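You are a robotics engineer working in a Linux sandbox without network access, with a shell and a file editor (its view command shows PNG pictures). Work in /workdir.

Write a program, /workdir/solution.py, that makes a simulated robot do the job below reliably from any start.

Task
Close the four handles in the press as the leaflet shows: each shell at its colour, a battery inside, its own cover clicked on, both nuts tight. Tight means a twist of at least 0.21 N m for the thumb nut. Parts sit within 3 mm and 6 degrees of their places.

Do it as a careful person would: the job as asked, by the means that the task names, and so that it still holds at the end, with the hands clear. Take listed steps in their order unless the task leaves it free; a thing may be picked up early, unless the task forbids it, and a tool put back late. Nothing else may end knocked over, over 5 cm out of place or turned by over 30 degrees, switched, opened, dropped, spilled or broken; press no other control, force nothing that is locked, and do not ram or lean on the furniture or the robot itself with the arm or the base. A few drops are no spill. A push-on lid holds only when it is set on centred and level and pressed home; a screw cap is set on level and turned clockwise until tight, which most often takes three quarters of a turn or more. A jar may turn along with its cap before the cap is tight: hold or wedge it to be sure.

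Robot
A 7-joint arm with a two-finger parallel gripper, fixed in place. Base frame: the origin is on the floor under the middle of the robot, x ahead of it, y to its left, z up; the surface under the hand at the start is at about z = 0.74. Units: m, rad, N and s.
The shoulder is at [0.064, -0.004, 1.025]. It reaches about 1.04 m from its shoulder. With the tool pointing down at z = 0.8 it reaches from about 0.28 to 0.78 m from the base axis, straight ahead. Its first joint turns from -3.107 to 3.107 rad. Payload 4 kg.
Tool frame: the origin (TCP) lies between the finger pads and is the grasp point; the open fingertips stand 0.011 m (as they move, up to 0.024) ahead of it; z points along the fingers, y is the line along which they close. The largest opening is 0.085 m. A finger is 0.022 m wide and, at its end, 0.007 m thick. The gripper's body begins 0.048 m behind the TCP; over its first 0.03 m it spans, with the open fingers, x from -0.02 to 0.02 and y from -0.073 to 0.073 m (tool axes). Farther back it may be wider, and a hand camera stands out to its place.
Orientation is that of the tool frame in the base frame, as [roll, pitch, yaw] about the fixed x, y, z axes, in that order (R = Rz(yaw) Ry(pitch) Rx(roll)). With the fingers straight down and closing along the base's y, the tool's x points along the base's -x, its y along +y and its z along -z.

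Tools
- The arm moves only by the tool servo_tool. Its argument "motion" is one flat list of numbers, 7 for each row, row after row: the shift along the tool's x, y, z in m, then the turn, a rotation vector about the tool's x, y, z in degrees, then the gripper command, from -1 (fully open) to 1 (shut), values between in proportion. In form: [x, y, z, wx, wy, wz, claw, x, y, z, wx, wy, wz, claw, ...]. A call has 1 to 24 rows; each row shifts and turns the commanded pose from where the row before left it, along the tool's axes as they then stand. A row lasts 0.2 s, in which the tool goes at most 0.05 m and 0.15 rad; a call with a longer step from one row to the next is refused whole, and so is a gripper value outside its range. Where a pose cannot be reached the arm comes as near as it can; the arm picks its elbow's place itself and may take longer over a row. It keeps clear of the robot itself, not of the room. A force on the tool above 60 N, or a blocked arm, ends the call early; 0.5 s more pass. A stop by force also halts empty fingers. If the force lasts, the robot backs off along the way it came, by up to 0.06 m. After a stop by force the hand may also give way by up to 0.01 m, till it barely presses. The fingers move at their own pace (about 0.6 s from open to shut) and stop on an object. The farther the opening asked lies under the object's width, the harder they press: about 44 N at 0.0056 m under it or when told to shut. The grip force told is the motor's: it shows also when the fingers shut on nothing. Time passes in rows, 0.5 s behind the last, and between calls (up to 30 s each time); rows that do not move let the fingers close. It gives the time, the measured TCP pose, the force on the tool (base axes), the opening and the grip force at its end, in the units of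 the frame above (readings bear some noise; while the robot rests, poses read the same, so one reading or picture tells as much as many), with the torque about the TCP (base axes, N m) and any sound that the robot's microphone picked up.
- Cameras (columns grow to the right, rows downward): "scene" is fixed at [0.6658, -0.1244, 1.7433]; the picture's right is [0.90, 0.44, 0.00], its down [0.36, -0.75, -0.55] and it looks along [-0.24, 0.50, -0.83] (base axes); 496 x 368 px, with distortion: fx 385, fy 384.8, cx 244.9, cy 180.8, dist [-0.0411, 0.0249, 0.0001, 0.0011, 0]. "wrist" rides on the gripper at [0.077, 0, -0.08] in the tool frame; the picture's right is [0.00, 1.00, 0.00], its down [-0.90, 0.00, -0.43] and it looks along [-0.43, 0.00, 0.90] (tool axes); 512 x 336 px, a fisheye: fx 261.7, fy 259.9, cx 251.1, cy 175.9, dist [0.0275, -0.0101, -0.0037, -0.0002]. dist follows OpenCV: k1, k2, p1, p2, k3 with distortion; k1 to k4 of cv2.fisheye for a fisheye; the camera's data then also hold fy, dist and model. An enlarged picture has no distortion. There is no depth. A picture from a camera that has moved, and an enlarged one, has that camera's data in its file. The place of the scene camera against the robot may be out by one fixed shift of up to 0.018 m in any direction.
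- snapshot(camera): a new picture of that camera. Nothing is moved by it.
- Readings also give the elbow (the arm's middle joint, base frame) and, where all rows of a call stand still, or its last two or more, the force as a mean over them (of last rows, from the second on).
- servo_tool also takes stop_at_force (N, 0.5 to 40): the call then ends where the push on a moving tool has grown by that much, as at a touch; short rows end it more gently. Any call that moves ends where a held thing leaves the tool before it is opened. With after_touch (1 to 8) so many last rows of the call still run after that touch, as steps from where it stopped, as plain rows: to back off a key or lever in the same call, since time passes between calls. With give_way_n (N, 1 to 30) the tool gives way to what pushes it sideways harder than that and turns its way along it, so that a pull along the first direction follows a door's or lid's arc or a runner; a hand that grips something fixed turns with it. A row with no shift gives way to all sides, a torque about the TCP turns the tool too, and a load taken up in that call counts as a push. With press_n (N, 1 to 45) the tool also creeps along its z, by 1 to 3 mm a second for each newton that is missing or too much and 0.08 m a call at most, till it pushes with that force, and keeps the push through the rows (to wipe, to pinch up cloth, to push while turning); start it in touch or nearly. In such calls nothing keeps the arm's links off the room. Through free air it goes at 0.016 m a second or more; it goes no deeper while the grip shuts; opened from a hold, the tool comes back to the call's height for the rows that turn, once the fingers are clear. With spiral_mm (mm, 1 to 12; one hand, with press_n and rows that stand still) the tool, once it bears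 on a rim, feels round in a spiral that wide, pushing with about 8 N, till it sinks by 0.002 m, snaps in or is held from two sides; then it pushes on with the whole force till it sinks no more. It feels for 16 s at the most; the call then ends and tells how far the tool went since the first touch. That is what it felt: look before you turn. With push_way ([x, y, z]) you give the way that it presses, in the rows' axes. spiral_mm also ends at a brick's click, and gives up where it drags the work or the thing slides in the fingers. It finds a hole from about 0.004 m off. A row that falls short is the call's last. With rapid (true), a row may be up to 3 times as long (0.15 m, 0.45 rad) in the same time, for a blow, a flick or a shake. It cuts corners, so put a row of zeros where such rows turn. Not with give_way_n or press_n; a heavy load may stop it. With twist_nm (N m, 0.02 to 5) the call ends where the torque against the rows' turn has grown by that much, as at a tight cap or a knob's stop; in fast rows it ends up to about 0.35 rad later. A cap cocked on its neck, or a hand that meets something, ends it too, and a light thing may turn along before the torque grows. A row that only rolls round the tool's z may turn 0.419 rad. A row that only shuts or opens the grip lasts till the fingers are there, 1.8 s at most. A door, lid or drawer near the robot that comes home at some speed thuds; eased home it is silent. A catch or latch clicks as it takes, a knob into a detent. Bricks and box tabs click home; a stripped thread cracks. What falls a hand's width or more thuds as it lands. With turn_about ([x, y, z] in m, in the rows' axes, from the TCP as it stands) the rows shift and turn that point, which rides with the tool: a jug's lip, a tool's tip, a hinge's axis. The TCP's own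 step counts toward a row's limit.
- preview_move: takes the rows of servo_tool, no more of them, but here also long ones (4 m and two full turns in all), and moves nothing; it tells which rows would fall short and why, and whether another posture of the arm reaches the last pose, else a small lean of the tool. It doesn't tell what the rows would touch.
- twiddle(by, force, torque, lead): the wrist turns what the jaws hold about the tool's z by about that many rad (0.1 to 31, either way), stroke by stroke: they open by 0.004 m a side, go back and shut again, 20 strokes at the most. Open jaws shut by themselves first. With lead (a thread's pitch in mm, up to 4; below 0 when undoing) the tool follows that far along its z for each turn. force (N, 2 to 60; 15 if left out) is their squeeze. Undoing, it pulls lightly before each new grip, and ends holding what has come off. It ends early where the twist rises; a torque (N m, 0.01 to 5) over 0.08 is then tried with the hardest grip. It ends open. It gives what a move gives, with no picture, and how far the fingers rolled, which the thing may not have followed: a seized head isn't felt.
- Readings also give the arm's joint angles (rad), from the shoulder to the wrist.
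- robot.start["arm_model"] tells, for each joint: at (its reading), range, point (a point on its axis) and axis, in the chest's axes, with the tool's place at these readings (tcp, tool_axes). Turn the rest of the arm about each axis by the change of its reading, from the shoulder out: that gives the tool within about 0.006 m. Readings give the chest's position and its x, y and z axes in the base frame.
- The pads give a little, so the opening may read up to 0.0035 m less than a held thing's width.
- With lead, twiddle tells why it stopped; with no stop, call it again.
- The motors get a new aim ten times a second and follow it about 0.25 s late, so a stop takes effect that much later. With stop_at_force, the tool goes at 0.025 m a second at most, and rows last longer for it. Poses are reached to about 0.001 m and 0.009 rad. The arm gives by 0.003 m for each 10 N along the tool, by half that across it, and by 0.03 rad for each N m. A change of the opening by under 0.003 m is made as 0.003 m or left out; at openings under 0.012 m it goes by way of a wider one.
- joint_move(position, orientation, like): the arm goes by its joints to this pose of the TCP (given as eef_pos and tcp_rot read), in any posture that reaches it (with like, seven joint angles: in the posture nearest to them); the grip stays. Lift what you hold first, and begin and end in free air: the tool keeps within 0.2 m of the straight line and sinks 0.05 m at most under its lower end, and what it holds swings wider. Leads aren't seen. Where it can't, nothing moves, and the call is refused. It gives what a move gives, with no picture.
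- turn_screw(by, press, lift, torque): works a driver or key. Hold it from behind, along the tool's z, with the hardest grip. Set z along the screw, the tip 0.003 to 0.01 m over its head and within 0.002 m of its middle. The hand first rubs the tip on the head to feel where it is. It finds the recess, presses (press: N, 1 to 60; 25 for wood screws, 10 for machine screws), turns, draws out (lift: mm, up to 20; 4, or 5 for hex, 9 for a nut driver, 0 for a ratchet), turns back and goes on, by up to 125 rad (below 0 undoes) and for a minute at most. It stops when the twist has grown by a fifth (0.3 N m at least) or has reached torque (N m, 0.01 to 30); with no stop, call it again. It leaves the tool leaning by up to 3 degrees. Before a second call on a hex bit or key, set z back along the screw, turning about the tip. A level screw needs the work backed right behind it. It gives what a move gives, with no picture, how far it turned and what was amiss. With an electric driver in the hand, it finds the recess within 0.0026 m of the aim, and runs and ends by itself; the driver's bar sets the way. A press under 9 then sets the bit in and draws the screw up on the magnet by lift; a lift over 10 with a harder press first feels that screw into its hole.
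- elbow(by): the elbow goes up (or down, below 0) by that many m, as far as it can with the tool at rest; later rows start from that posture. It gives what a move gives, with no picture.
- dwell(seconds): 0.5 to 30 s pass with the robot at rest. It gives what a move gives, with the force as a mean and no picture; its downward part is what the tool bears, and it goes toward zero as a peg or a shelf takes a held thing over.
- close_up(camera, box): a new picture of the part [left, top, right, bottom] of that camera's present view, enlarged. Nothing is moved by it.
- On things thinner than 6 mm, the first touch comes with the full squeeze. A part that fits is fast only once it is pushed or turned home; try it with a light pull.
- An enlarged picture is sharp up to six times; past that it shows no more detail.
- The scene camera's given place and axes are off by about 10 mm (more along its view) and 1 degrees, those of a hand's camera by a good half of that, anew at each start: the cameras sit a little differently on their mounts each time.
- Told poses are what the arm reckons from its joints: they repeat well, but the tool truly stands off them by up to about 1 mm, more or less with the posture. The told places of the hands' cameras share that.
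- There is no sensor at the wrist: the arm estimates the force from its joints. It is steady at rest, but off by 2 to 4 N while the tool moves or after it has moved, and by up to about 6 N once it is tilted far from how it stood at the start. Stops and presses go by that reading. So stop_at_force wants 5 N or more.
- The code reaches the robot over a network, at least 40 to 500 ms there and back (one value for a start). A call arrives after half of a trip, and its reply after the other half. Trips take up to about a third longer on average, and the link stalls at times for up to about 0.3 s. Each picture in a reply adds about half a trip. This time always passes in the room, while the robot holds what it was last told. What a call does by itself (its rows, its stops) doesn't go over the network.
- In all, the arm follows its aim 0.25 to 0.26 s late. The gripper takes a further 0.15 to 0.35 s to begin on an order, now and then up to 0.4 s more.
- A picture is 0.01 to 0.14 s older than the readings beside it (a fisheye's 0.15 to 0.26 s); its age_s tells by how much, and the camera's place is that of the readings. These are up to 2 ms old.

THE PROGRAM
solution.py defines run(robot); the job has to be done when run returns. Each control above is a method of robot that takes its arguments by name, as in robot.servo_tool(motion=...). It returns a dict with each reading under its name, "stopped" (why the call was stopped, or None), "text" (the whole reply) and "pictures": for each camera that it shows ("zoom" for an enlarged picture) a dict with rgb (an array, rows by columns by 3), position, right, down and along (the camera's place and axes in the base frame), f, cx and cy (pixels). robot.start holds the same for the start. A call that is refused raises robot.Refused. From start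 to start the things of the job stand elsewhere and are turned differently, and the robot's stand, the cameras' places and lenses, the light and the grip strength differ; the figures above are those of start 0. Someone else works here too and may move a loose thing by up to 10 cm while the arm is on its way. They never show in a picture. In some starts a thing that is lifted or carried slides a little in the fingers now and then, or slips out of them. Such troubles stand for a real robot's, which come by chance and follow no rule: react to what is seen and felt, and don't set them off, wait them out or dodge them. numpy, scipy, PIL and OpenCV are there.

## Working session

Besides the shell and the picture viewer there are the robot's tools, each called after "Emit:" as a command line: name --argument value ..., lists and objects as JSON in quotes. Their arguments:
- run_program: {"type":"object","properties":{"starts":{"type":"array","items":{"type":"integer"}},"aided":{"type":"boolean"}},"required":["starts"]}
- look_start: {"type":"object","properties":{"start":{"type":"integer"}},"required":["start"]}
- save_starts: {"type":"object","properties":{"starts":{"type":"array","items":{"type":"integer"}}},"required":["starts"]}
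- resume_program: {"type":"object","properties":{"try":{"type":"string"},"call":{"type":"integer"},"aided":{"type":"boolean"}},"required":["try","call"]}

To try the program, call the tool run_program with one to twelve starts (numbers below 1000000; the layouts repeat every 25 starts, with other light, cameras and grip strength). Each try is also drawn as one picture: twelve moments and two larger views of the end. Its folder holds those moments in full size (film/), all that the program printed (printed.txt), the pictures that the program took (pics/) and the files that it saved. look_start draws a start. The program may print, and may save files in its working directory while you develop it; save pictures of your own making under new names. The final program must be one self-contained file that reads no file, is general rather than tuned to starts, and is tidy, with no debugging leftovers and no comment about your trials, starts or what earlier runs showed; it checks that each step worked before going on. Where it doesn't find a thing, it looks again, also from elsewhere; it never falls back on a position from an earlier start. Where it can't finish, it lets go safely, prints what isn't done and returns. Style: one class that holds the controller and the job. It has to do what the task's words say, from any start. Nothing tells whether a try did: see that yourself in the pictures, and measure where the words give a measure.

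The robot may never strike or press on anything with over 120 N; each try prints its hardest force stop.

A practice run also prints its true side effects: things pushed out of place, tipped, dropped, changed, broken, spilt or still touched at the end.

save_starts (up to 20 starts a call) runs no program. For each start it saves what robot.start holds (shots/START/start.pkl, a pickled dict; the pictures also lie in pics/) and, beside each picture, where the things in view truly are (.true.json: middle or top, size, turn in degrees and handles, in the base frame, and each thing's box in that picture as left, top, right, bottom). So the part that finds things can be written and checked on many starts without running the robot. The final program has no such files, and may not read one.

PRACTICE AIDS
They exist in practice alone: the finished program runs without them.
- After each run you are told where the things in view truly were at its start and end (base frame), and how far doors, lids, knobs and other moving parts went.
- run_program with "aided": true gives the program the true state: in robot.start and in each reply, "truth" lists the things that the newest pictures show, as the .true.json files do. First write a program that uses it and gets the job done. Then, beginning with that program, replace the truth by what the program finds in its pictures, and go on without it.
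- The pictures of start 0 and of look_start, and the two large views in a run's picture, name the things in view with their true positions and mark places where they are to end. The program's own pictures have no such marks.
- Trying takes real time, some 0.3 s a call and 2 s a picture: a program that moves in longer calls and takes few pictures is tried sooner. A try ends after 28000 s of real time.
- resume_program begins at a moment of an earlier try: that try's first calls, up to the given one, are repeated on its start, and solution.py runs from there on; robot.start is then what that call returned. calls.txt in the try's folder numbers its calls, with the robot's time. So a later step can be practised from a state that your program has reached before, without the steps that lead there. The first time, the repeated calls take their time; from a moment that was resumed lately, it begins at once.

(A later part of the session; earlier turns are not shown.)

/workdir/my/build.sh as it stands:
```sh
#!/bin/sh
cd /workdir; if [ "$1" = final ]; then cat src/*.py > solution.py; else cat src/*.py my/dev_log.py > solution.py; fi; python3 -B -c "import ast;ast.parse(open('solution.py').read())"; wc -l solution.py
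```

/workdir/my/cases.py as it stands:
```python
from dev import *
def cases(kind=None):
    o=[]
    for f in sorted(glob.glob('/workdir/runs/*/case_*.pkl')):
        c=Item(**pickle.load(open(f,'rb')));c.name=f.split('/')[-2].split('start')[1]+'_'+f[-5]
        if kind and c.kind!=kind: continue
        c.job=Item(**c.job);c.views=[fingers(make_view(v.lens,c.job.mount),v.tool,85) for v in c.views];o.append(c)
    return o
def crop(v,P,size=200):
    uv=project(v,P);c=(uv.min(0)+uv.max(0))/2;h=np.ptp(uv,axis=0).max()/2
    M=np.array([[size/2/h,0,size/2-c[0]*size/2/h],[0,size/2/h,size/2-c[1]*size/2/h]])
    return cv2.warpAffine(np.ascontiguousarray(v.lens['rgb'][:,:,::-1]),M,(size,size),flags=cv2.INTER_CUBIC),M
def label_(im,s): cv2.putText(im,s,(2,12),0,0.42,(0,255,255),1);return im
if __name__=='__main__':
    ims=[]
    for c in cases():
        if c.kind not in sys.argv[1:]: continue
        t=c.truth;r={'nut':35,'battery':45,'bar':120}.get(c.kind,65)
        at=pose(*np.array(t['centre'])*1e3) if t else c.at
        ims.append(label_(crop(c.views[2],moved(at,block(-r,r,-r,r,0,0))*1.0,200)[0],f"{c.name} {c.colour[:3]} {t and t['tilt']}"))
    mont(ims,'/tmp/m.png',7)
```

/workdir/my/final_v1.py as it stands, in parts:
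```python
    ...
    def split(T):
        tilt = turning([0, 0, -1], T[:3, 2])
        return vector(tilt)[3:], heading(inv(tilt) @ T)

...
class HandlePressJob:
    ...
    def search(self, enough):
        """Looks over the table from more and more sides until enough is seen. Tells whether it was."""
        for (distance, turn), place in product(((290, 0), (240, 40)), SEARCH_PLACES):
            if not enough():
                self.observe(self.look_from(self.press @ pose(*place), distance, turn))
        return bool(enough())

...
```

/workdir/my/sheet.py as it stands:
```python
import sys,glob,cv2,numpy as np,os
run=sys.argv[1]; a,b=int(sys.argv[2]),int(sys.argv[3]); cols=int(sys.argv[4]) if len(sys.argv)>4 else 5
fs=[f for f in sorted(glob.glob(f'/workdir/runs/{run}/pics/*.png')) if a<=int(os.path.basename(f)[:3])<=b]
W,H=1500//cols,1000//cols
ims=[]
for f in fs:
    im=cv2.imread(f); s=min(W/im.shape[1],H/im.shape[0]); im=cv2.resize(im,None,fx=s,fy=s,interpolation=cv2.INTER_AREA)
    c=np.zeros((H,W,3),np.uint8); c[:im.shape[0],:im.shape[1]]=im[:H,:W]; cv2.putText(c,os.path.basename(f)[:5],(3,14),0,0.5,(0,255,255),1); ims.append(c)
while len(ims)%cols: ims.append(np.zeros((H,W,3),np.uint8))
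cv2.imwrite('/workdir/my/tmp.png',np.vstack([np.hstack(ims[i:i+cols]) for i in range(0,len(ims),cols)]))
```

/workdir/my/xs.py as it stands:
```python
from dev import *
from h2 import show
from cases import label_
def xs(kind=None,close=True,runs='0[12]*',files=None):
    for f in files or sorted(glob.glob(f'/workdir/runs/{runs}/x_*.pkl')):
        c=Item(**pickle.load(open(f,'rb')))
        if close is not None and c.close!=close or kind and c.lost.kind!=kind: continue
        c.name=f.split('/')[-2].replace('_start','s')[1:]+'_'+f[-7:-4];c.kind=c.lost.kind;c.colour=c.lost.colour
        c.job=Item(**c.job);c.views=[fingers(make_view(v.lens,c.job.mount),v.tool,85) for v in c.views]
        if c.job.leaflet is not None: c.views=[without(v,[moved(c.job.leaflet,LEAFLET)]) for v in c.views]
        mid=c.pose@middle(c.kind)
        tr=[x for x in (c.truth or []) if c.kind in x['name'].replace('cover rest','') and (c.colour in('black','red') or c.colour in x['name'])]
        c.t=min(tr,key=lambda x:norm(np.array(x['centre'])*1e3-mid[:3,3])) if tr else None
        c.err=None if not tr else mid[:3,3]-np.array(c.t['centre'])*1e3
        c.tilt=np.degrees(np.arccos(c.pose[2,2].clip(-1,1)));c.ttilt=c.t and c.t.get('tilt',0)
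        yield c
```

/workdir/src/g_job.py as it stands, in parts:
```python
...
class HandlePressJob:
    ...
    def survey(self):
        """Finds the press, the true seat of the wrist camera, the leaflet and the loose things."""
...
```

View /workdir/runs/033_start23/film.png

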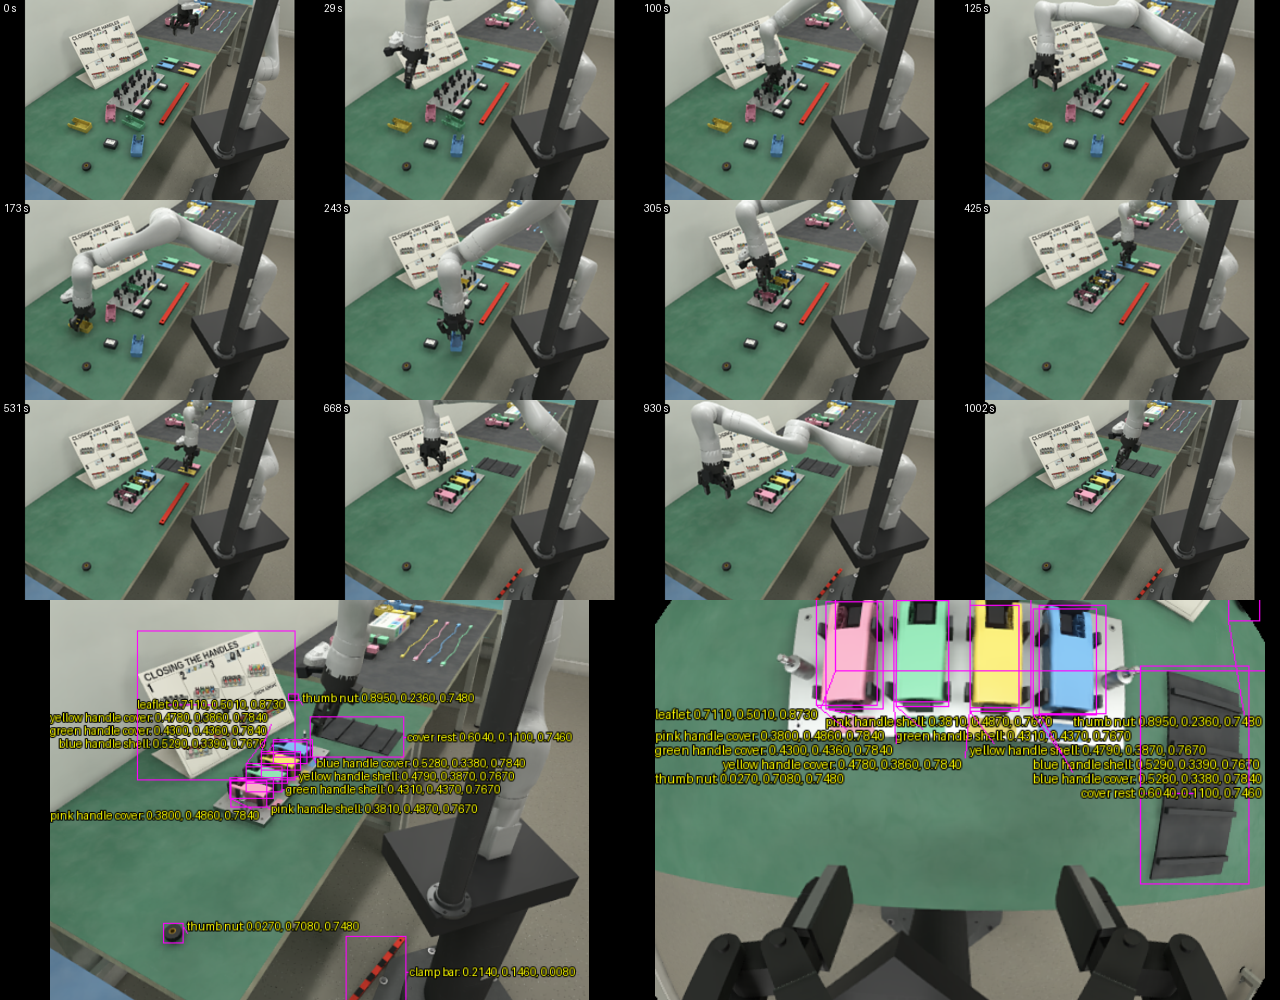

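```bash
cd /workdir && cat > my/seq <<'EOF'
#!/bin/sh
awk '{print $4}' /workdir/runs/$1/calls.txt | sed 's/servo_tool/s/;s/snapshot/P/;s/close_up/Z/;s/twiddle/T/;s/joint_move/J/;s/elbow/E/' | tr -d '\n' | fold -w 100; echo
EOF
chmod +x my/seq; my/seq 033_start23; ls runs/033_start23/pics | grep png | tr '\n' ' ' | sed 's/_wrist.png/w/g;s/_zoom.png/z/g'; echo; ls runs/033_start23/film; sed -n '268,310p' runs/033_start23/calls.txt | tr '\n' ';'
```

```text
JsPsPsPsPsPsPsPsPsPsPsssssZssssZsPssssssssPsPsPsZsZsZsPsssssZssssZsEsPsssssZssssZsEsPssssssZssssZsPs
ssssZssssZsPsssssssPsPsPsZsZsZsPsssssZssssZsPsssssZssssZsPsssssZssssZsssssssZsPsssssZssssZsssssssPss
sssZsssssPsPsPsZsZsZsZsssssPsssssZssssZsssssssPssssssZssssZsssssssPssssssssssPsPsPsPsPsPsPsPsPsPsPsP
sPsPsPsPsPsPsPsPsPsPsPsPsPsPsPssPsPsPsPsPsPsPsPsPsPsPsPsPsPsPsPsPsPsPsPsPsPsPsPsPsPsPsPsPsPsPsPsPsPs
PsPsPsPsPsPsPsPsPs
000_scene.png 000w 004w 006w 009w 011w 014w 016w 019w 022w 025w 028w 036z 042z 045w 057w 059w 062w 064z 067z 069z 072w 079z 085z 090w 097z 103z 108w 116z 122z 124w 131z 136z 138w 147w 150w 152w 154z 156z 159z 161w 168z 173z 176w 182z 188z 190w 196z 202z 210z 212w 219z 224z 233w 239z 246w 248w 250w 252z 255z 257z 259z 265w 272z 277z 286w 293z 298z 307w 318w 320w 323w 325w 327w 329w 331w 333w 335w 338w 340w 342w 344w 346w 348w 350w 353w 355w 357w 359w 361w 363w 366w 368w 370w 372w 374w 377w 380w 382w 384w 386w 388w 390w 392w 394w 396w 398w 400w 403w 405w 407w 409w 411w 413w 415w 417w 419w 421w 424w 426w 428w 430w 432w 434w 436w 438w 440w 443w 445w 447w 449w 451w 453w 455w 457w 459w 462w 464w 466w 
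00_0s.png
01_29s.png
02_100s.png
03_125s.png
04_173s.png
05_243s.png
06_305s.png
07_425s.png
08_531s.png
09_668s.png
10_930s.png
11_1002s.png
268 604.6 s servo_tool;269 606.3 s servo_tool;270 607.7 s servo_tool;271 609.3 s servo_tool;272 611.0 s servo_tool;273 612.4 s servo_tool;274 613.8 s servo_tool;275 615.4 s servo_tool;276 616.7 s servo_tool;277 618.8 s servo_tool;278 619.0 s snapshot;279 623.4 s servo_tool;280 623.5 s snapshot;281 627.9 s servo_tool;282 628.0 s snapshot;283 634.9 s servo_tool;284 635.0 s snapshot;285 639.4 s servo_tool;286 639.5 s snapshot;287 644.0 s servo_tool;288 644.1 s snapshot;289 651.2 s servo_tool;290 651.3 s snapshot;291 655.7 s servo_tool;292 655.9 s snapshot;293 660.3 s servo_tool;294 660.4 s snapshot;295 667.9 s servo_tool;296 668.1 s snapshot;297 672.5 s servo_tool;298 672.6 s snapshot;299 677.0 s servo_tool;300 677.2 s snapshot;301 684.2 s servo_tool;302 684.3 s snapshot;303 688.7 s servo_tool;304 688.8 s snapshot;305 693.2 s servo_tool;306 693.4 s snapshot;307 701.7 s servo_tool;308 701.8 s snapshot;309 706.2 s servo_tool;310 706.4 s snapshot;
```

```bash
cd /workdir && sed -n '258,279p' runs/033_start23/calls.txt | tr '\n' ';'; python3 my/sheet.py 033_start23 307 323 2; cat > solution.py <<'EOF'
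def run(robot):
    s = robot.start
    print({k: s[k] for k in s if k in ('time', 'eef_pos', 'tcp_rot', 'grip_width', 'stopped', 'heard', 'contact_force', 'moment')})
    robot.snapshot(camera='wrist'); robot.close_up(camera='scene', box=[200, 60, 400, 260])
EOF
```

```text
258 586.0 s servo_tool;259 586.2 s close_up;260 588.2 s servo_tool;261 589.5 s servo_tool;262 591.0 s servo_tool;263 593.2 s servo_tool;264 595.5 s servo_tool;265 597.5 s servo_tool;266 601.5 s servo_tool;267 601.6 s snapshot;268 604.6 s servo_tool;269 606.3 s servo_tool;270 607.7 s servo_tool;271 609.3 s servo_tool;272 611.0 s servo_tool;273 612.4 s servo_tool;274 613.8 s servo_tool;275 615.4 s servo_tool;276 616.7 s servo_tool;277 618.8 s servo_tool;278 619.0 s snapshot;279 623.4 s servo_tool;
```

View /workdir/my/tmp.png

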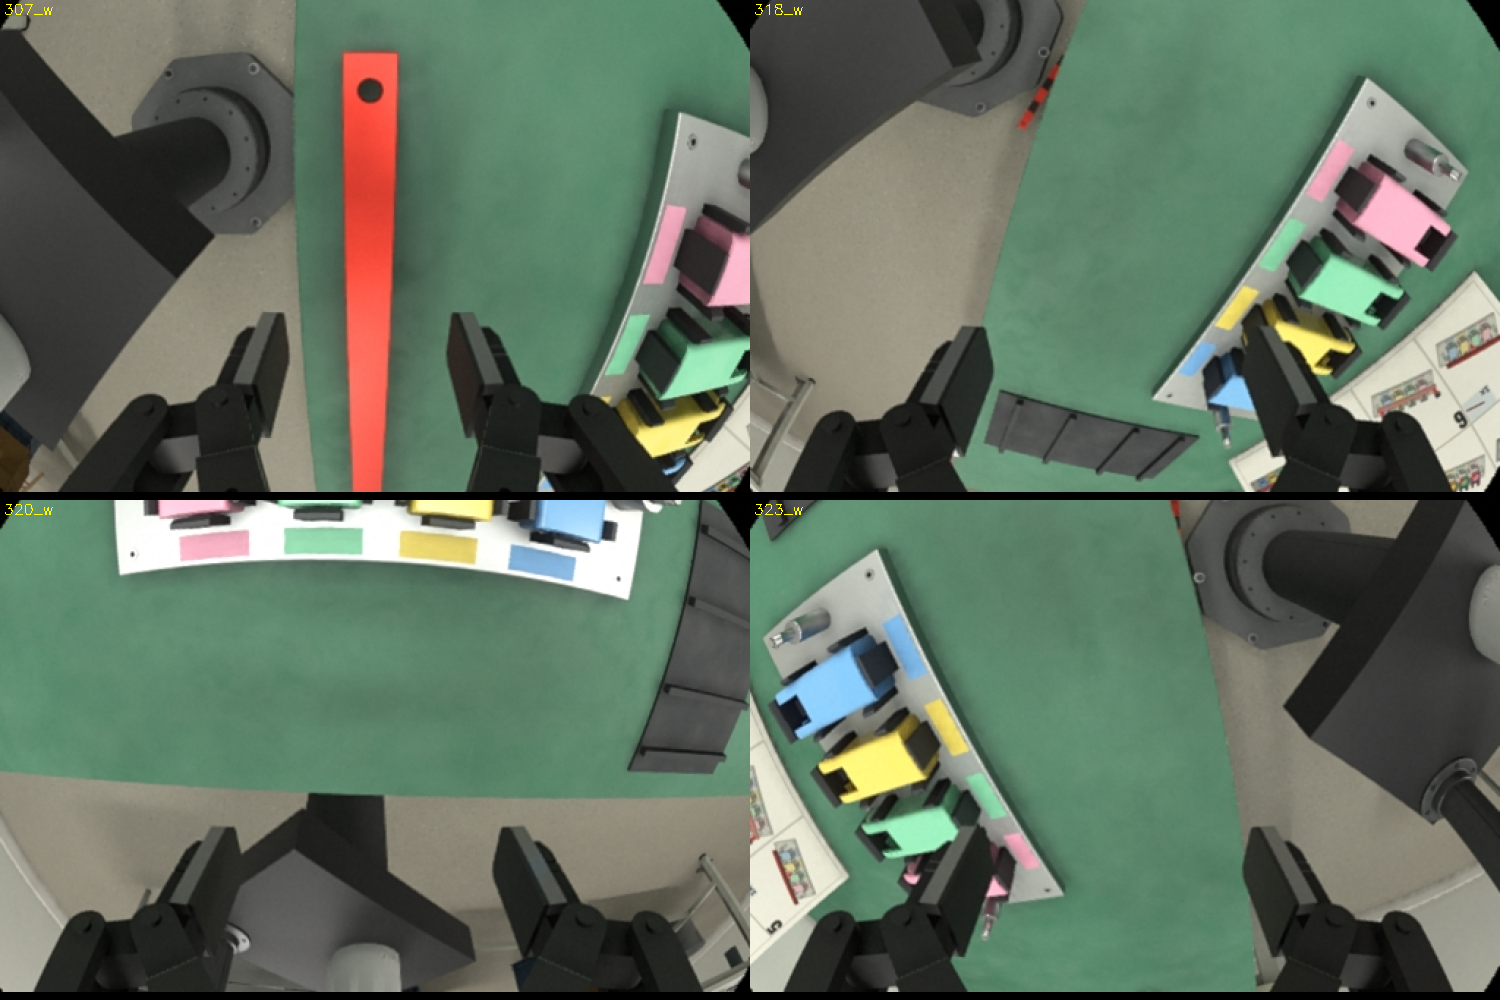

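Emit:
resume_program --try "033_start23" --call 273

```text
start 23: the program ran to its end; ended at 613 s after 2 calls; force stops 0; side effects: cp bar is still touched; picture: runs/034_start23/film.png
truly, at the start (base frame, m): pink handle shell middle [0.286, 0.578, 0.754], turned 169.0 degrees; battery pack middle [0.107, 0.605, 0.752], turned -123.0 degrees; green handle shell middle [0.196, 0.49, 0.754], turned 40.0 degrees; battery pack middle [0.251, 0.45, 0.752], turned -134.0 degrees; yellow handle shell middle [0.255, 0.723, 0.754], turned 50.0 degrees; battery pack middle [0.421, 0.276, 0.752], turned 45.0 degrees; blue handle shell middle [0.067, 0.5, 0.754], turned -20.0 degrees; battery pack middle [0.308, 0.395, 0.752], turned 142.0 degrees; clamp bar middle [0.282, 0.252, 0.748], turned -43.0 degrees; pink handle cover middle [0.579, 0.031, 0.756], turned 45.0 degrees; green handle cover middle [0.681, 0.132, 0.756], turned 45.0 degrees; yellow handle cover middle [0.525, 0.085, 0.756], turned 45.0 degrees; blue handle cover middle [0.627, 0.186, 0.756], turned 45.0 degrees; thumb nut middle [0.027, 0.708, 0.748], turned 73.0 degrees; thumb nut middle [0.895, 0.236, 0.748], turned -173.0 degrees; cover rest middle [0.604, 0.11, 0.746], turned -45.0 degrees
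truly, at the end (base frame, m): pink handle shell middle [0.381, 0.487, 0.767], turned 45.0 degrees; green handle shell middle [0.431, 0.437, 0.767], turned 45.0 degrees; yellow handle shell middle [0.479, 0.387, 0.767], turned 45.0 degrees; blue handle shell middle [0.529, 0.339, 0.767], turned 45.0 degrees; clamp bar middle [0.282, 0.252, 0.784], turned -43.0 degrees; pink handle cover middle [0.38, 0.486, 0.784], turned 45.0 degrees; green handle cover middle [0.43, 0.436, 0.784], turned 45.0 degrees; yellow handle cover middle [0.478, 0.386, 0.784], turned 45.0 degrees; blue handle cover middle [0.528, 0.338, 0.784], turned 45.0 degrees; thumb nut middle [0.027, 0.708, 0.748], turned 73.0 degrees; thumb nut middle [0.895, 0.236, 0.748], turned -173.0 degrees; cover rest middle [0.604, 0.11, 0.746], turned -45.0 degrees
{'stopped': None, 'time': 612.4, 'eef_pos': [0.2829, 0.2507, 0.806], 'tcp_rot': [-3.136, 0.009, 2.393], 'contact_force': [0.9, 0.8, -4.1], 'moment': [0.0, 0.09, -0.07], 'grip_width': 0.0218}
```

Emit:
resume_program --try "033_start23" --call 274

```text
start 23: the program ran to its end; ended at 614 s after 2 calls; force stops 0; side effects: cp bar on the floor; picture: runs/035_start23/film.png
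truly, at the start (base frame, m): pink handle shell middle [0.286, 0.578, 0.754], turned 169.0 degrees; battery pack middle [0.107, 0.605, 0.752], turned -123.0 degrees; green handle shell middle [0.196, 0.49, 0.754], turned 40.0 degrees; battery pack middle [0.251, 0.45, 0.752], turned -134.0 degrees; yellow handle shell middle [0.255, 0.723, 0.754], turned 50.0 degrees; battery pack middle [0.421, 0.276, 0.752], turned 45.0 degrees; blue handle shell middle [0.067, 0.5, 0.754], turned -20.0 degrees; battery pack middle [0.308, 0.395, 0.752], turned 142.0 degrees; clamp bar middle [0.282, 0.252, 0.748], turned -43.0 degrees; pink handle cover middle [0.579, 0.031, 0.756], turned 45.0 degrees; green handle cover middle [0.681, 0.132, 0.756], turned 45.0 degrees; yellow handle cover middle [0.525, 0.085, 0.756], turned 45.0 degrees; blue handle cover middle [0.627, 0.186, 0.756], turned 45.0 degrees; thumb nut middle [0.027, 0.708, 0.748], turned 73.0 degrees; thumb nut middle [0.895, 0.236, 0.748], turned -173.0 degrees; cover rest middle [0.604, 0.11, 0.746], turned -45.0 degrees
truly, at the end (base frame, m): pink handle shell middle [0.381, 0.487, 0.767], turned 45.0 degrees; green handle shell middle [0.431, 0.437, 0.767], turned 45.0 degrees; yellow handle shell middle [0.479, 0.387, 0.767], turned 45.0 degrees; blue handle shell middle [0.529, 0.339, 0.767], turned 45.0 degrees; clamp bar middle [0.214, 0.146, 0.009], turned -58.0 degrees; pink handle cover middle [0.38, 0.486, 0.784], turned 45.0 degrees; green handle cover middle [0.43, 0.436, 0.784], turned 45.0 degrees; yellow handle cover middle [0.478, 0.386, 0.784], turned 45.0 degrees; blue handle cover middle [0.528, 0.338, 0.784], turned 45.0 degrees; thumb nut middle [0.027, 0.708, 0.748], turned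 73.0 degrees; thumb nut middle [0.895, 0.236, 0.748], turned -173.0 degrees; cover rest middle [0.604, 0.11, 0.746], turned -45.0 degrees; leaflet middle [0.711, 0.501, 0.873], turned -58.0 degrees
{'stopped': 'stopped in row 4: the held thing left the tool; the commanded pose is now the measured one', 'time': 613.8, 'eef_pos': [0.313, 0.2741, 0.823], 'tcp_rot': [-3.142, 0.003, 2.384], 'contact_force': [1.0, -0.4, 0.1], 'moment': [0.05, 0.0, 0.0], 'grip_width': 0.0}
```

```bash
cd /workdir && cp my/final_v1.py solution.py && cat > my/slips.py <<'EOF'
import glob,re,numpy as np
num=r'-?\d+\.?\d*(?:e-?\d+)?'
for f in sorted(glob.glob('/workdir/runs/*/log.txt')):
    L=open(f).read().split('\n'); run=f.split('/')[-2]
    src=open(f.replace('log.txt','solution.py')).read()
    if 'RESUME =' in src or 'RESUME=' in src: continue
    cur=None
    for i,l in enumerate(L):
        m=re.search(r'> take plan\(<(\w+) (\w+) \w+( tumbled)? \[([^\]]*)\]',l)
        if m: cur=(m.group(1),m.group(2),[float(x) for x in m.group(4).split()],float(l.split()[1]))
        if 'left the tool' in l and 'FORCED' not in l and cur:
            p=[float(x) for x in re.search(r'\[([^\]]*)\] w=',l).group(1).split()]
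            w=re.search(r' w=(\S+)',l).group(1); row=re.search(r'in row (\d+)',l)
            ex=next((x for x in L[i:i+60] if 'EXAMINE close' in x),None)
            if not ex: print(run,cur[1],'no close exam'); continue
            q=[float(x) for x in re.search(r'\[([^\]]*)\]',ex).group(1).split()]; tilt=re.search(r'tilt=(\d+)',ex).group(1)
            print(f'{run:14s} {cur[1]:8s} from {cur[2][0]:5.0f},{cur[2][1]:5.0f} tool {p[0]:5.0f},{p[1]:5.0f},{p[2]:4.0f} w={w:5s} row {row.group(1) if row else "?":2s} found {q[0]:5.0f},{q[1]:5.0f},{q[2]:3.0f} d={np.hypot(q[0]-p[0],q[1]-p[1]):4.0f} dfrom={np.hypot(q[0]-cur[2][0],q[1]-cur[2][1]):4.0f} tilt {tilt}')
EOF
python3 my/slips.py | sort -k2,2 -s
```

```text
018_start76    cover    from     7,  -36 tool    12,  -32,  57 w=30.0  row 3  found     7,  -35, 32 d=   6 dfrom=   1 tilt 6
018_start76    cover    from     6,  -36 tool    -1,  -32,  58 w=0.0   row 3  found     7,  -35, 32 d=   9 dfrom=   1 tilt 5
018_start76    cover    from     6,  -36 tool    -1,  -21,  58 w=0.0   row 3  found     7,  -35, 32 d=  16 dfrom=   1 tilt 5
018_start78    nut      from    18,  342 tool   -29,  166,  70 w=0.0   row 3  found    -4,  158, 67 d=  26 dfrom= 186 tilt 1
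018_start83    shell    from    24,  291 tool    -1,  109,  95 w=22.9  row 14 found    30,  208,  9 d= 104 dfrom=  83 tilt 11
021_start102   battery  from  -172, -420 tool   -89, -171,  98 w=23.7  row 15 found   -77, -195,  5 d=  27 dfrom= 245 tilt 31
024_start104   battery  from  -149,  116 tool  -143,  117,  48 w=0.0   row 3  found  -147,  116, -4 d=   3 dfrom=   2 tilt 175
030_start134   battery  from  -137,   23 tool   -66,   29,  94 w=22.4  row 6  found  -156,   25, -2 d=  90 dfrom=  19 tilt 4
032_start159   battery  from  -126,  111 tool  -124,  111,  60 w=27.2  row 4  found  -125,  118, -2 d=   7 dfrom=   8 tilt 3
032_start159   battery  from  -126,  119 tool  -126,  119,  58 w=27.2  row 4  found  -130,  109, -2 d=  10 dfrom=  11 tilt 4
021_start102   cover    from   -89, -326 tool   -70, -212,  97 w=6.4   row 7  found   -71, -217, -2 d=   5 dfrom= 110 tilt 18
024_start104   cover    from   -66, -310 tool   -65,  -38,  82 w=26.0  row 14 found   -97,  -33, 15 d=  32 dfrom= 279 tilt 151
024_start106   cover    from  -152, -132 tool  -158, -125,  17 w=0.0   row 3  found  -141, -126,-11 d=  17 dfrom=  12 tilt 2
024_start109   cover    from    10,   36 tool     1,   31,  60 w=0.0   row 3  found     7,   36, 34 d=   8 dfrom=   3 tilt 6
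024_start110   cover    from    32, -206 tool    19, -215,  38 w=32.3  row 2  found    32, -205,  3 d=  16 dfrom=   1 tilt 169
024_start110   cover    from  -149,  -60 tool  -152,  -56,  40 w=32.3  row 4  found  -148,  -59, -8 d=   5 dfrom=   1 tilt 7
032_start159   cover    from    58, -223 tool    21, -152, 100 w=36.4  row 6  found    34, -188,  3 d=  38 dfrom=  42 tilt 2
024_start101   nut      from    35,  470 tool    10,  434,  47 w=0.0   row 4  found    27,  460, -6 d=  32 dfrom=  12 tilt 2
021_start102   shell    from     8,  -38 tool    -3,  -33,  52 w=0.0   row 2  found     8,  -35, 14 d=  11 dfrom=   3 tilt 6
024_start101   shell    from    95,  371 tool    71,  314,  91 w=0.0   row 5  found    79,  358,  1 d=  45 dfrom=  21 tilt 1
030_start125   shell    from   -51,  280 tool   -37,  182, 102 w=0.0   row 7  found   -46,  220, -2 d=  39 dfrom=  60 tilt 1
030_start125   shell    from  -160,  240 tool     0, -106,  80 w=30.4  row 5  found     9, -103, 37 d=   9 dfrom= 382 tilt 18
030_start130   shell    from    23,  238 tool    19,  246,  63 w=32.5  row 4  found    20,  242,  1 d=   4 dfrom=   6 tilt 1
030_start132   shell    from    88,  384 tool    66,  314,  52 w=9.3   row 17 found    63,  317,  1 d=   4 dfrom=  71 tilt 1
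030_start134   shell    from   -59,  370 tool   -66,  266, 106 w=19.4  row 7  found   -57,  294,  1 d=  30 dfrom=  76 tilt 1
011_start3 bar no close exam
017_start57 bar no close exam
011_start3 battery no close exam
011_start3 battery no close exam
011_start6 battery no close exam
015_start33 battery no close exam
015_start36 battery no close exam
017_start53 battery no close exam
017_start57 battery no close exam
017_start51 cover no close exam
017_start58 cover no close exam
010_start2 nut no close exam
011_start5 nut no close exam
015_start35 nut no close exam
015_start27 shell no close exam
017_start53 shell no close exam
```

```bash
cd /workdir && for s in 13 20; do my/seq 033_start$s; ls runs/033_start$s/pics | grep png | tr '\n' ' ' | sed 's/_wrist.png/w/g;s/_zoom.png/z/g'; echo; done
```

```text
JsPsPsPsPsPsPsPsPsPsEsPsssssZssssZsEsPsssssZssssZsPssssssZssssZsPssssZsssssssPsssssZssssZsPsssssZsss
sZsPsssssZssssZsPsssssZssssZsssssssZsPsssssZssssZsPsssssZssssZsssssssPssssssZssssZsssssssPsssssZssss
ZssssZssssZsssZssssssPsPsPsZsZsZssssssssssPsPsPsZsZsZssssssssssPsPsPsZsZsZssssssssZssssZsssssssPssss
sZssssZssssZssssZsssZssssssPsPsPsZsZsZssssssssZssssZssssssPsssssssZsssssZssPsssssZsssssTsssZssTsssZs
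sTsssZsPssssZssssssPsssssZsssssTsssZssTsssZssTsssZsZssTsssZsZssTsssZs
000_scene.png 000w 004w 006w 009w 012w 014w 017w 019w 022w 025w 030w 038z 045z 050w 058z 064z 066w 075z 081z 083w 089z 099w 106z 112z 114w 121z 127z 129w 136z 141z 143w 150z 156z 164z 166w 173z 179z 181w 188z 193z 202w 210z 215z 224w 230z 235z 241z 246z 250z 258w 260w 262w 264z 267z 269z 281w 283w 285w 287z 289z 292z 303w 306w 308w 310z 312z 314z 324z 329z 337w 344z 349z 354z 360z 364z 371w 373w 376w 378z 380z 382z 392z 397z 404w 412z 419z 422w 428z 439z 447z 455z 457w 462z 469w 475z 486z 494z 501z 503z 511z 513z 520z 
JsPsPsPsPsPsPsPsPsPsssssZssssZsPsssssZssssZsEsPssssssZssssZsEsPssssZssssssPsssssZssssZsPsssssZssssZs
PsssssZssssZsPsssssZssssZsssssssZsPsssssZssssZsPssssssssPsPsPsZsZsZsZsPsPsPsZsZsZsssssssssPsPsPsZsZs
ZsZsPsPsPsZsZsZssssssssZssssZssssssPsssssZssssZssssssPssssssZssssZssssssPsssssZssssZssssssPsssssssZs
sssZsPsssssZsssssTsssZssTsssZssTsssZsPssssZssssssPsssssZsssssTsssZssTsssZssTsssZsZssTsssZsZssTsssZs
000_scene.png 000w 004w 006w 009w 012w 014w 017w 019w 022w 025w 033z 040z 042w 050z 056z 061w 070z 076z 081w 087z 095w 102z 108z 110w 117z 123z 125w 132z 138z 140w 147z 152z 161z 163w 170z 176z 178w 188w 190w 192w 195z 197z 199z 202z 204w 206w 208w 210z 213z 215z 226w 228w 230w 233z 235z 237z 239z 242w 244w 246w 248z 250z 252z 262z 267z 275w 281z 286z 294w 301z 307z 314w 320z 326z 333w 342z 347z 349w 355z 366z 374z 382z 384w 389z 396w 402z 414z 422z 429z 431z 439z 441z 448z 
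```

```bash
cd /workdir && python3 my/sheet.py 033_start13 202 397 6
```

```text
(no output)
```

View /workdir/my/tmp.png

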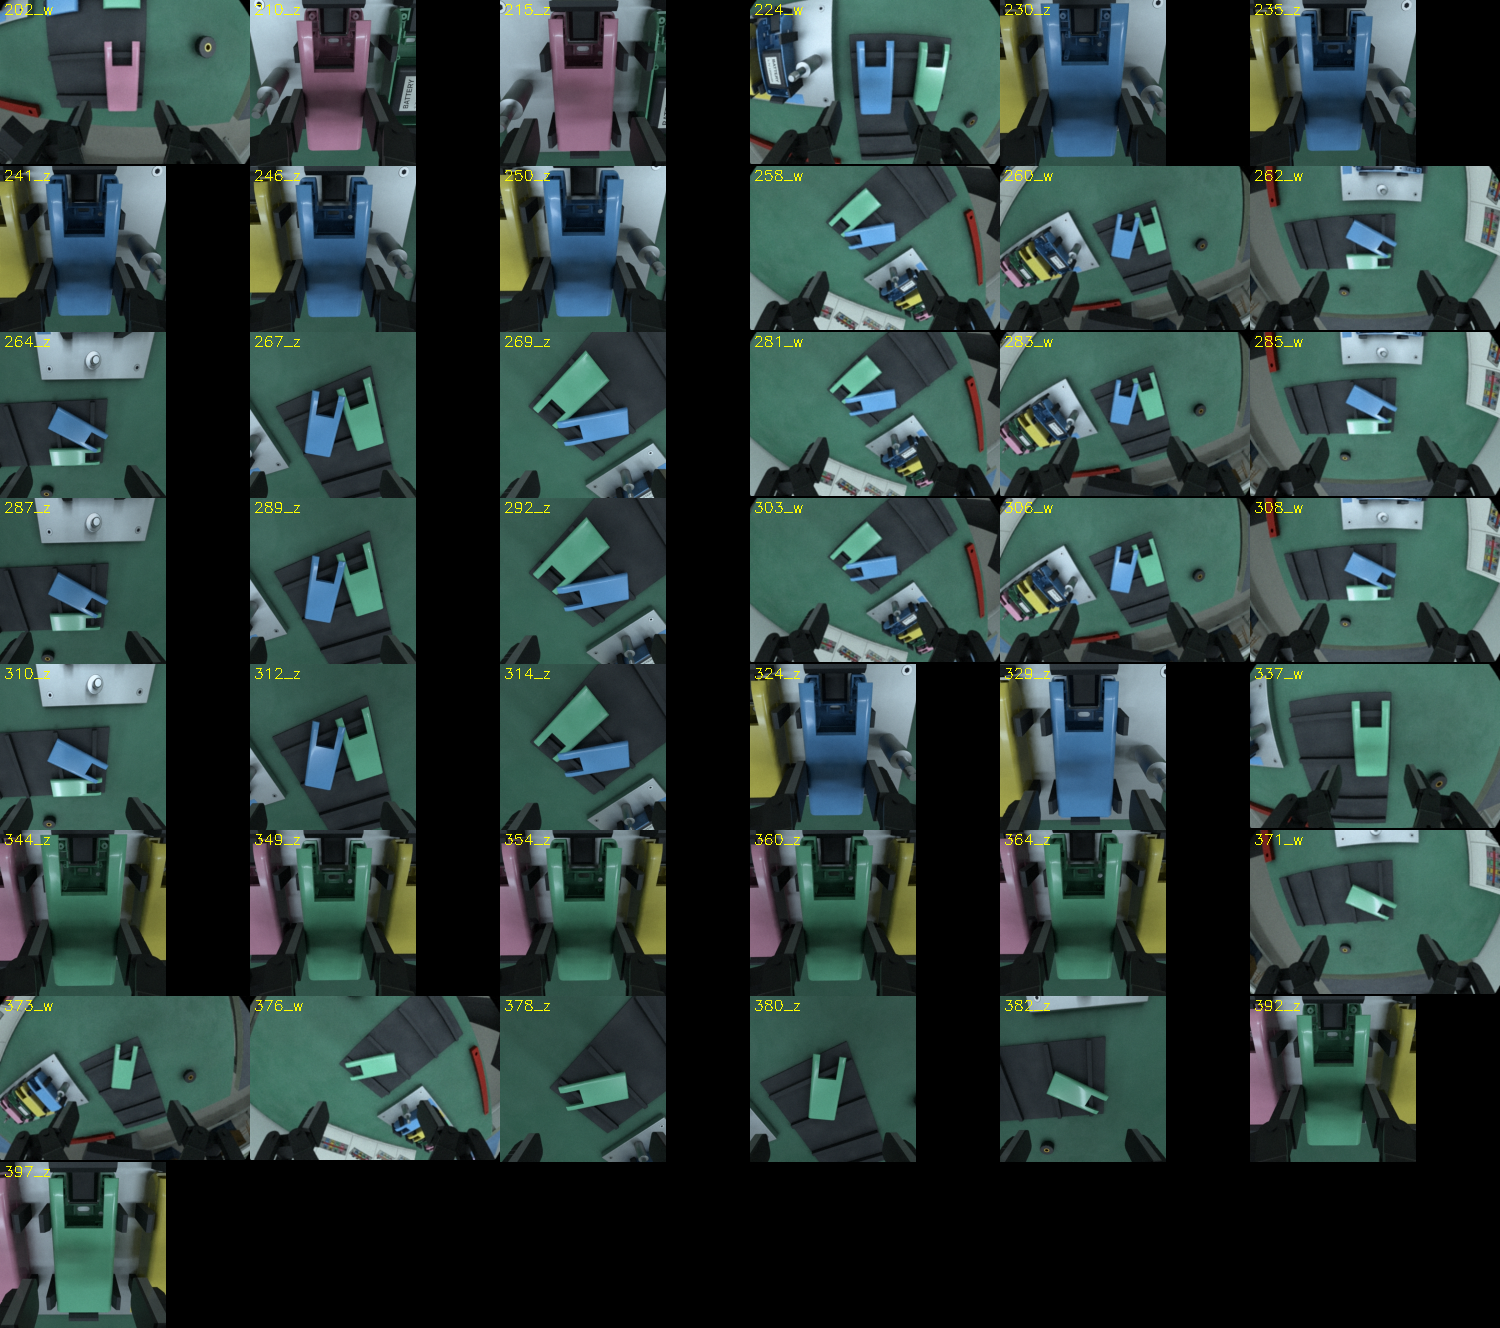

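```bash
cd /workdir && my/build.sh && cat >> solution.py <<'EOF'
def TEST(job):
    job.survey()
EOF
```

```text
2056 solution.py
```

Emit:
run_program --starts '[13]' --aided true

```text
start 13: the program ran to its end; ended at 71 s after 21 calls; force stops 0; side effects: none; picture: runs/036_start13/film.png
truly, at the start (base frame, m): pink handle shell middle [0.289, 0.641, 0.754], turned 48.0 degrees; battery pack middle [0.133, 0.654, 0.752], turned 143.0 degrees; green handle shell middle [0.148, 0.493, 0.754], turned 173.0 degrees; battery pack middle [0.247, 0.419, 0.752], turned -48.0 degrees; yellow handle shell middle [0.237, 0.805, 0.754], turned -81.0 degrees; battery pack middle [0.299, 0.369, 0.752], turned 36.0 degrees; blue handle shell middle [0.029, 0.599, 0.754], turned 18.0 degrees; battery pack middle [0.398, 0.236, 0.752], turned -160.0 degrees; clamp bar middle [0.246, 0.279, 0.748], turned -47.0 degrees; pink handle cover middle [0.524, 0.097, 0.756], turned 49.0 degrees; green handle cover middle [0.618, 0.206, 0.756], turned 49.0 degrees; yellow handle cover middle [0.467, 0.147, 0.756], turned 49.0 degrees; blue handle cover middle [0.561, 0.256, 0.756], turned 49.0 degrees; thumb nut middle [0.095, 0.778, 0.748], turned 93.0 degrees; thumb nut middle [0.65, 0.056, 0.748], turned -27.0 degrees; cover rest middle [0.543, 0.178, 0.746], turned -41.0 degrees
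truly, at the end (base frame, m): pink handle shell middle [0.289, 0.641, 0.754], turned 48.0 degrees; battery pack middle [0.133, 0.654, 0.752], turned 143.0 degrees; green handle shell middle [0.148, 0.493, 0.754], turned 173.0 degrees; battery pack middle [0.247, 0.419, 0.752], turned -48.0 degrees; yellow handle shell middle [0.237, 0.805, 0.754], turned -81.0 degrees; battery pack middle [0.299, 0.369, 0.752], turned 36.0 degrees; blue handle shell middle [0.029, 0.599, 0.754], turned 18.0 degrees; battery pack middle [0.398, 0.236, 0.752], turned -160.0 degrees; clamp bar middle [0.246, 0.279, 0.748], turned -47.0 degrees; pink handle cover middle [0.524, 0.097, 0.756], turned 49.0 degrees; green handle cover middle [0.618, 0.206, 0.756], turned 49.0 degrees; yellow handle cover middle [0.467, 0.147, 0.756], turned 49.0 degrees; blue handle cover middle [0.561, 0.256, 0.756], turned 49.0 degrees; thumb nut middle [0.095, 0.778, 0.748], turned 93.0 degrees; thumb nut middle [0.65, 0.056, 0.748], turned -27.0 degrees; cover rest middle [0.543, 0.178, 0.746], turned -41.0 degrees
```

```bash
cd /workdir && grep -v ' \. ' runs/036_start13/log.txt | cut -c1-150 | tail -52; head -30 my/r2.py; head -30 my/r4.py
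```

```text
   0    0.0 > survey
   0    0.0   > swing [ 389.8  413.8 1025.  -155.2  -74.7  -20.4]
   2    9.0   < swing True (0.0s)
  15   29.4     take_note <yellow shell loose [ 132.   381.5  -13.6    0.     0.  -126.2]>
  15   29.4     take_note <pink shell loose [ 53.1 228.9 -13.6   0.    0.    3.3]>
  15   29.4     take_note <green shell loose [-151.8  224.7  -13.6    0.     0.   128.2]>
  15   29.4     take_note <black battery loose [-134.3  102.2  -13.6    0.     0.    86.3]>
  15   29.4     take_note <black battery loose [-48.8 348.3 -13.6   0.    0.   97.5]>
  15   29.4     take_note <black nut loose [ 11.8 463.3 -13.6   0.    0.  -45.1]>
  15   29.4   observe (8.1s) {'shell': 3, 'battery': 2, 'cover': 0, 'bar': 0, 'nut': 1}
  15   29.4     take_note <black battery loose [-156.5 -135.2  -13.6    0.     0.   -24.8]>
  15   29.4     take_note <yellow cover loose [-171.3 -246.3   -0.7    0.     0.     4. ]>
  15   29.4     take_note <green cover loose [ -26.2 -311.1  -13.6    0.     0.     4.2]>
  15   29.4     take_note <blue cover loose [ -31.5 -231.8  -13.6    0.     0.     4.1]>
  15   29.4     take_note <black nut loose [-106.  -441.   -13.6    0.     0.   -45.1]>
  15   29.4   observe (8.2s) {'shell': 3, 'battery': 3, 'cover': 3, 'bar': 0, 'nut': 2}
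  15   29.4     forget <green shell gone [-151.8  224.7  -13.6    0.     0.   128.2]>
  15   29.4     take_note <black battery loose [-132.8   29.3  -13.6    0.     0.    -8.6]>
  15   29.4     take_note <red bar loose [-233.     3.4  -13.6    0.     0.    87.8]>
  15   29.4   observe (7.1s) {'shell': 2, 'battery': 4, 'cover': 3, 'bar': 1, 'nut': 2}
  17   53.9     take_note <blue shell loose [-160.4  383.6  -13.6    0.     0.   -27.3]>
  17   53.9   observe (6.8s) {'shell': 3, 'battery': 4, 'cover': 3, 'bar': 1, 'nut': 2}
  19   62.4     take_note <green shell loose [-151.5  224.7  -13.6    0.     0.   127.8]>
  19   62.4   observe (6.9s) {'shell': 4, 'battery': 4, 'cover': 3, 'bar': 1, 'nut': 2}
  21   70.9     take_note <pink cover loose [-165.5 -321.6   -0.7    0.     0.     3.7]>
  21   70.9   observe (6.3s) {'shell': 4, 'battery': 4, 'cover': 4, 'bar': 1, 'nut': 2}
  21   70.9 < survey None (46.3s)
  21   70.9 press [413.1 441.9 754.5   0.    0.   45.1] mount [-1.   6.   0.3  0.4  0.4  0.5] bias [-0.7 -0.8 -0.3]
  21   70.9 <yellow shell loose [ 132.   381.5  -13.6    0.     0.  -126.2]>
  21   70.9 <pink shell loose [ 53.2 228.3 -13.6   0.    0.    3.1]>
  21   70.9 <black battery loose [-133.7  102.1  -13.6    0.     0.    86.5]>
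  21   70.9 <black battery loose [-48.2 348.4 -13.6   0.    0.   97.6]>
  21   70.9 <black nut loose [ 11.8 463.3 -13.6   0.    0.  -45.1]>
  21   70.9 <black battery loose [-156.4 -134.6  -13.6    0.     0.   -24.4]>
  21   70.9 <yellow cover loose [-171.3 -246.7   -0.8    0.     0.     4.6]>
  21   70.9 <green cover loose [ -26.2 -311.1  -13.6    0.     0.     4.2]>
  21   70.9 <blue cover loose [ -31.5 -231.8  -13.6    0.     0.     4.1]>
  21   70.9 <black nut loose [-106.  -441.   -13.6    0.     0.   -45.1]>
  21   70.9 <black battery loose [-133.1   28.9  -13.6    0.     0.    -9.5]>
  21   70.9 <red bar loose [-233.     3.4  -13.6    0.     0.    87.8]>
  21   70.9 <blue shell loose [-160.4  383.6  -13.6    0.     0.   -27.3]>
  21   70.9 <green shell loose [-151.5  224.7  -13.6    0.     0.   127.8]>
  21   70.9 <pink cover loose [-165.5 -321.6   -0.7    0.     0.     3.7]>
from xs import *
import sys
class Fake(HandlePressJob):
    def __init__(s,c): vars(s).update(vars(c.job)); s.vs=list(c.views); s.misses=0; s.state={'joint angles':[0]*7}
    def travel(s,T): pass
    def look(s,at=None): return s.vs.pop(0)
    def observe(s,v): pass
if __name__=='__main__':
  from multiprocessing import Pool
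  def one(c):
    j=Fake(c);t0=time.time();f=j.examine(c.lost,c.near,c.close)
    mid=f.pose@middle(c.kind)
    return f"{c.name} {c.colour[:3]} {c.kind} {c.score:.2f}->{f.score:.2f} at {moved(inv(j.press),mid[:3,3])[0].round()} err {(mid[:3,3]-np.array(c.t['centre'])*1e3).round(1) if c.t else None} tilt {np.degrees(np.arccos(f.pose[2,2])):.0f}/{c.ttilt} {time.time()-t0:.0f}s"
  cs=[c for cl in (True,False) for c in xs(close=cl,runs=sys.argv[1]) if c.name in sys.argv[2:] or len(sys.argv)==2]
  def idx(k): return one(cs[k])
  with Pool(4) as p:
    for r in p.imap(idx,range(len(cs))): print(r,flush=True)
from r2 import *
for c in xs(runs=sys.argv[1]):
    if c.name in sys.argv[1:]:
        j=Fake(c);th=loose_thing(c.kind,c.colour,c.pose,0,True);j.things.append(th)
        t0=time.time();p=j.plan(th);print(c.name,p.cost,p.cost<1e9 and (vector(p.hold.pose@DOWN),p.hold.width),time.time()-t0)
        w=j.way_out(th);print('way',w and (w.cost,j.press[:2,:2].T@w.shift,vector(inv(j.press)@w.tool@DOWN)),time.time()-t0)
```

```bash
cd /workdir && ls my/*.py | tr '\n' ' '; cat my/xs.py; cat my/r6.py | head -40; ls runs/*/job.pkl | wc -l; cat runs/036_start13/pics/006_wrist.json; nproc
```

```text
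my/ba0.py my/cases.py my/chk3.py my/dev.py my/dev_log.py my/dev_survey.py my/drop_test.py my/ed.py my/exlib.py my/final_v1.py my/h1.py my/h2.py my/h3.py my/h4.py my/lib.py my/mont.py my/o1.py my/o2.py my/o3.py my/o4.py my/parts0.py my/pfit.py my/press0.py my/press1.py my/press2.py my/r1.py my/r2.py my/r3.py my/r4.py my/r5.py my/r6.py my/r7.py my/rs.py my/sheet.py my/slips.py my/summ.py my/t1.py my/t2.py my/t3.py my/t4.py my/t5.py my/t6.py my/t7.py my/t8.py my/t9.py my/t_bar.py my/t_bar2.py my/t_cov.py my/t_dr.py my/t_flip.py my/t_sh.py my/v1.py my/v2.py my/v3.py my/v4.py my/xs.py from dev import *
from h2 import show
from cases import label_
def xs(kind=None,close=True,runs='0[12]*',files=None):
    for f in files or sorted(glob.glob(f'/workdir/runs/{runs}/x_*.pkl')):
        c=Item(**pickle.load(open(f,'rb')))
        if close is not None and c.close!=close or kind and c.lost.kind!=kind: continue
        c.name=f.split('/')[-2].replace('_start','s')[1:]+'_'+f[-7:-4];c.kind=c.lost.kind;c.colour=c.lost.colour
        c.job=Item(**c.job);c.views=[fingers(make_view(v.lens,c.job.mount),v.tool,85) for v in c.views]
        if c.job.leaflet is not None: c.views=[without(v,[moved(c.job.leaflet,LEAFLET)]) for v in c.views]
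        mid=c.pose@middle(c.kind)
        tr=[x for x in (c.truth or []) if c.kind in x['name'].replace('cover rest','') and (c.colour in('black','red') or c.colour in x['name'])]
        c.t=min(tr,key=lambda x:norm(np.array(x['centre'])*1e3-mid[:3,3])) if tr else None
        c.err=None if not tr else mid[:3,3]-np.array(c.t['centre'])*1e3
        c.tilt=np.degrees(np.arccos(c.pose[2,2].clip(-1,1)));c.ttilt=c.t and c.t.get('tilt',0)
        yield c
import os; os.environ['OMP_NUM_THREADS']=os.environ['OPENBLAS_NUM_THREADS']='1'
from r2 import *
from multiprocessing import Pool
cv2.setNumThreads(1)
tag=sys.argv[1]; kinds=sys.argv[2].split(',') if len(sys.argv)>2 else list(KINDS)
files=sorted(glob.glob('/workdir/runs/018*/x_*.pkl')+glob.glob('/workdir/runs/019*/x_*.pkl')+glob.glob('/workdir/runs/020*/x_*.pkl'))
def one(f):
  for c in xs(close=None,files=[f]):
    if not c.t or c.kind not in kinds: return None
    j=Fake(c); f=j.examine(c.lost,c.near,c.close)
    mid=f.pose@middle(c.kind); tr=np.array(c.t['centre'])*1e3
    return c.name,(c.kind,c.colour,c.close,round(float(f.score),2),round(float(norm(mid[:3,3]-tr)),1),round(float(np.degrees(np.arccos(f.pose[2,2].clip(-1,1))))),c.ttilt,round(float(norm(c.near[:2,3]-tr[:2]))))
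with Pool(2) as p: R=dict(r for r in p.map(one,files,1) if r)
pickle.dump(R,open(f'/workdir/my/r6_{tag}.pkl','wb')); print(len(R))
80
{"position": [0.6908, 0.2388, 1.1015], "right": [0.3542, -0.9352, -0.0016], "down": [-0.9198, -0.3487, 0.1802], "along": [-0.1691, -0.0624, -0.9837], "f": 261.7, "cx": 251.1, "cy": 175.9, "fy": 259.9, "dist": [0.0275, -0.0101, -0.0037, -0.0002], "model": "fisheye", "age_s": 0.237}2
```

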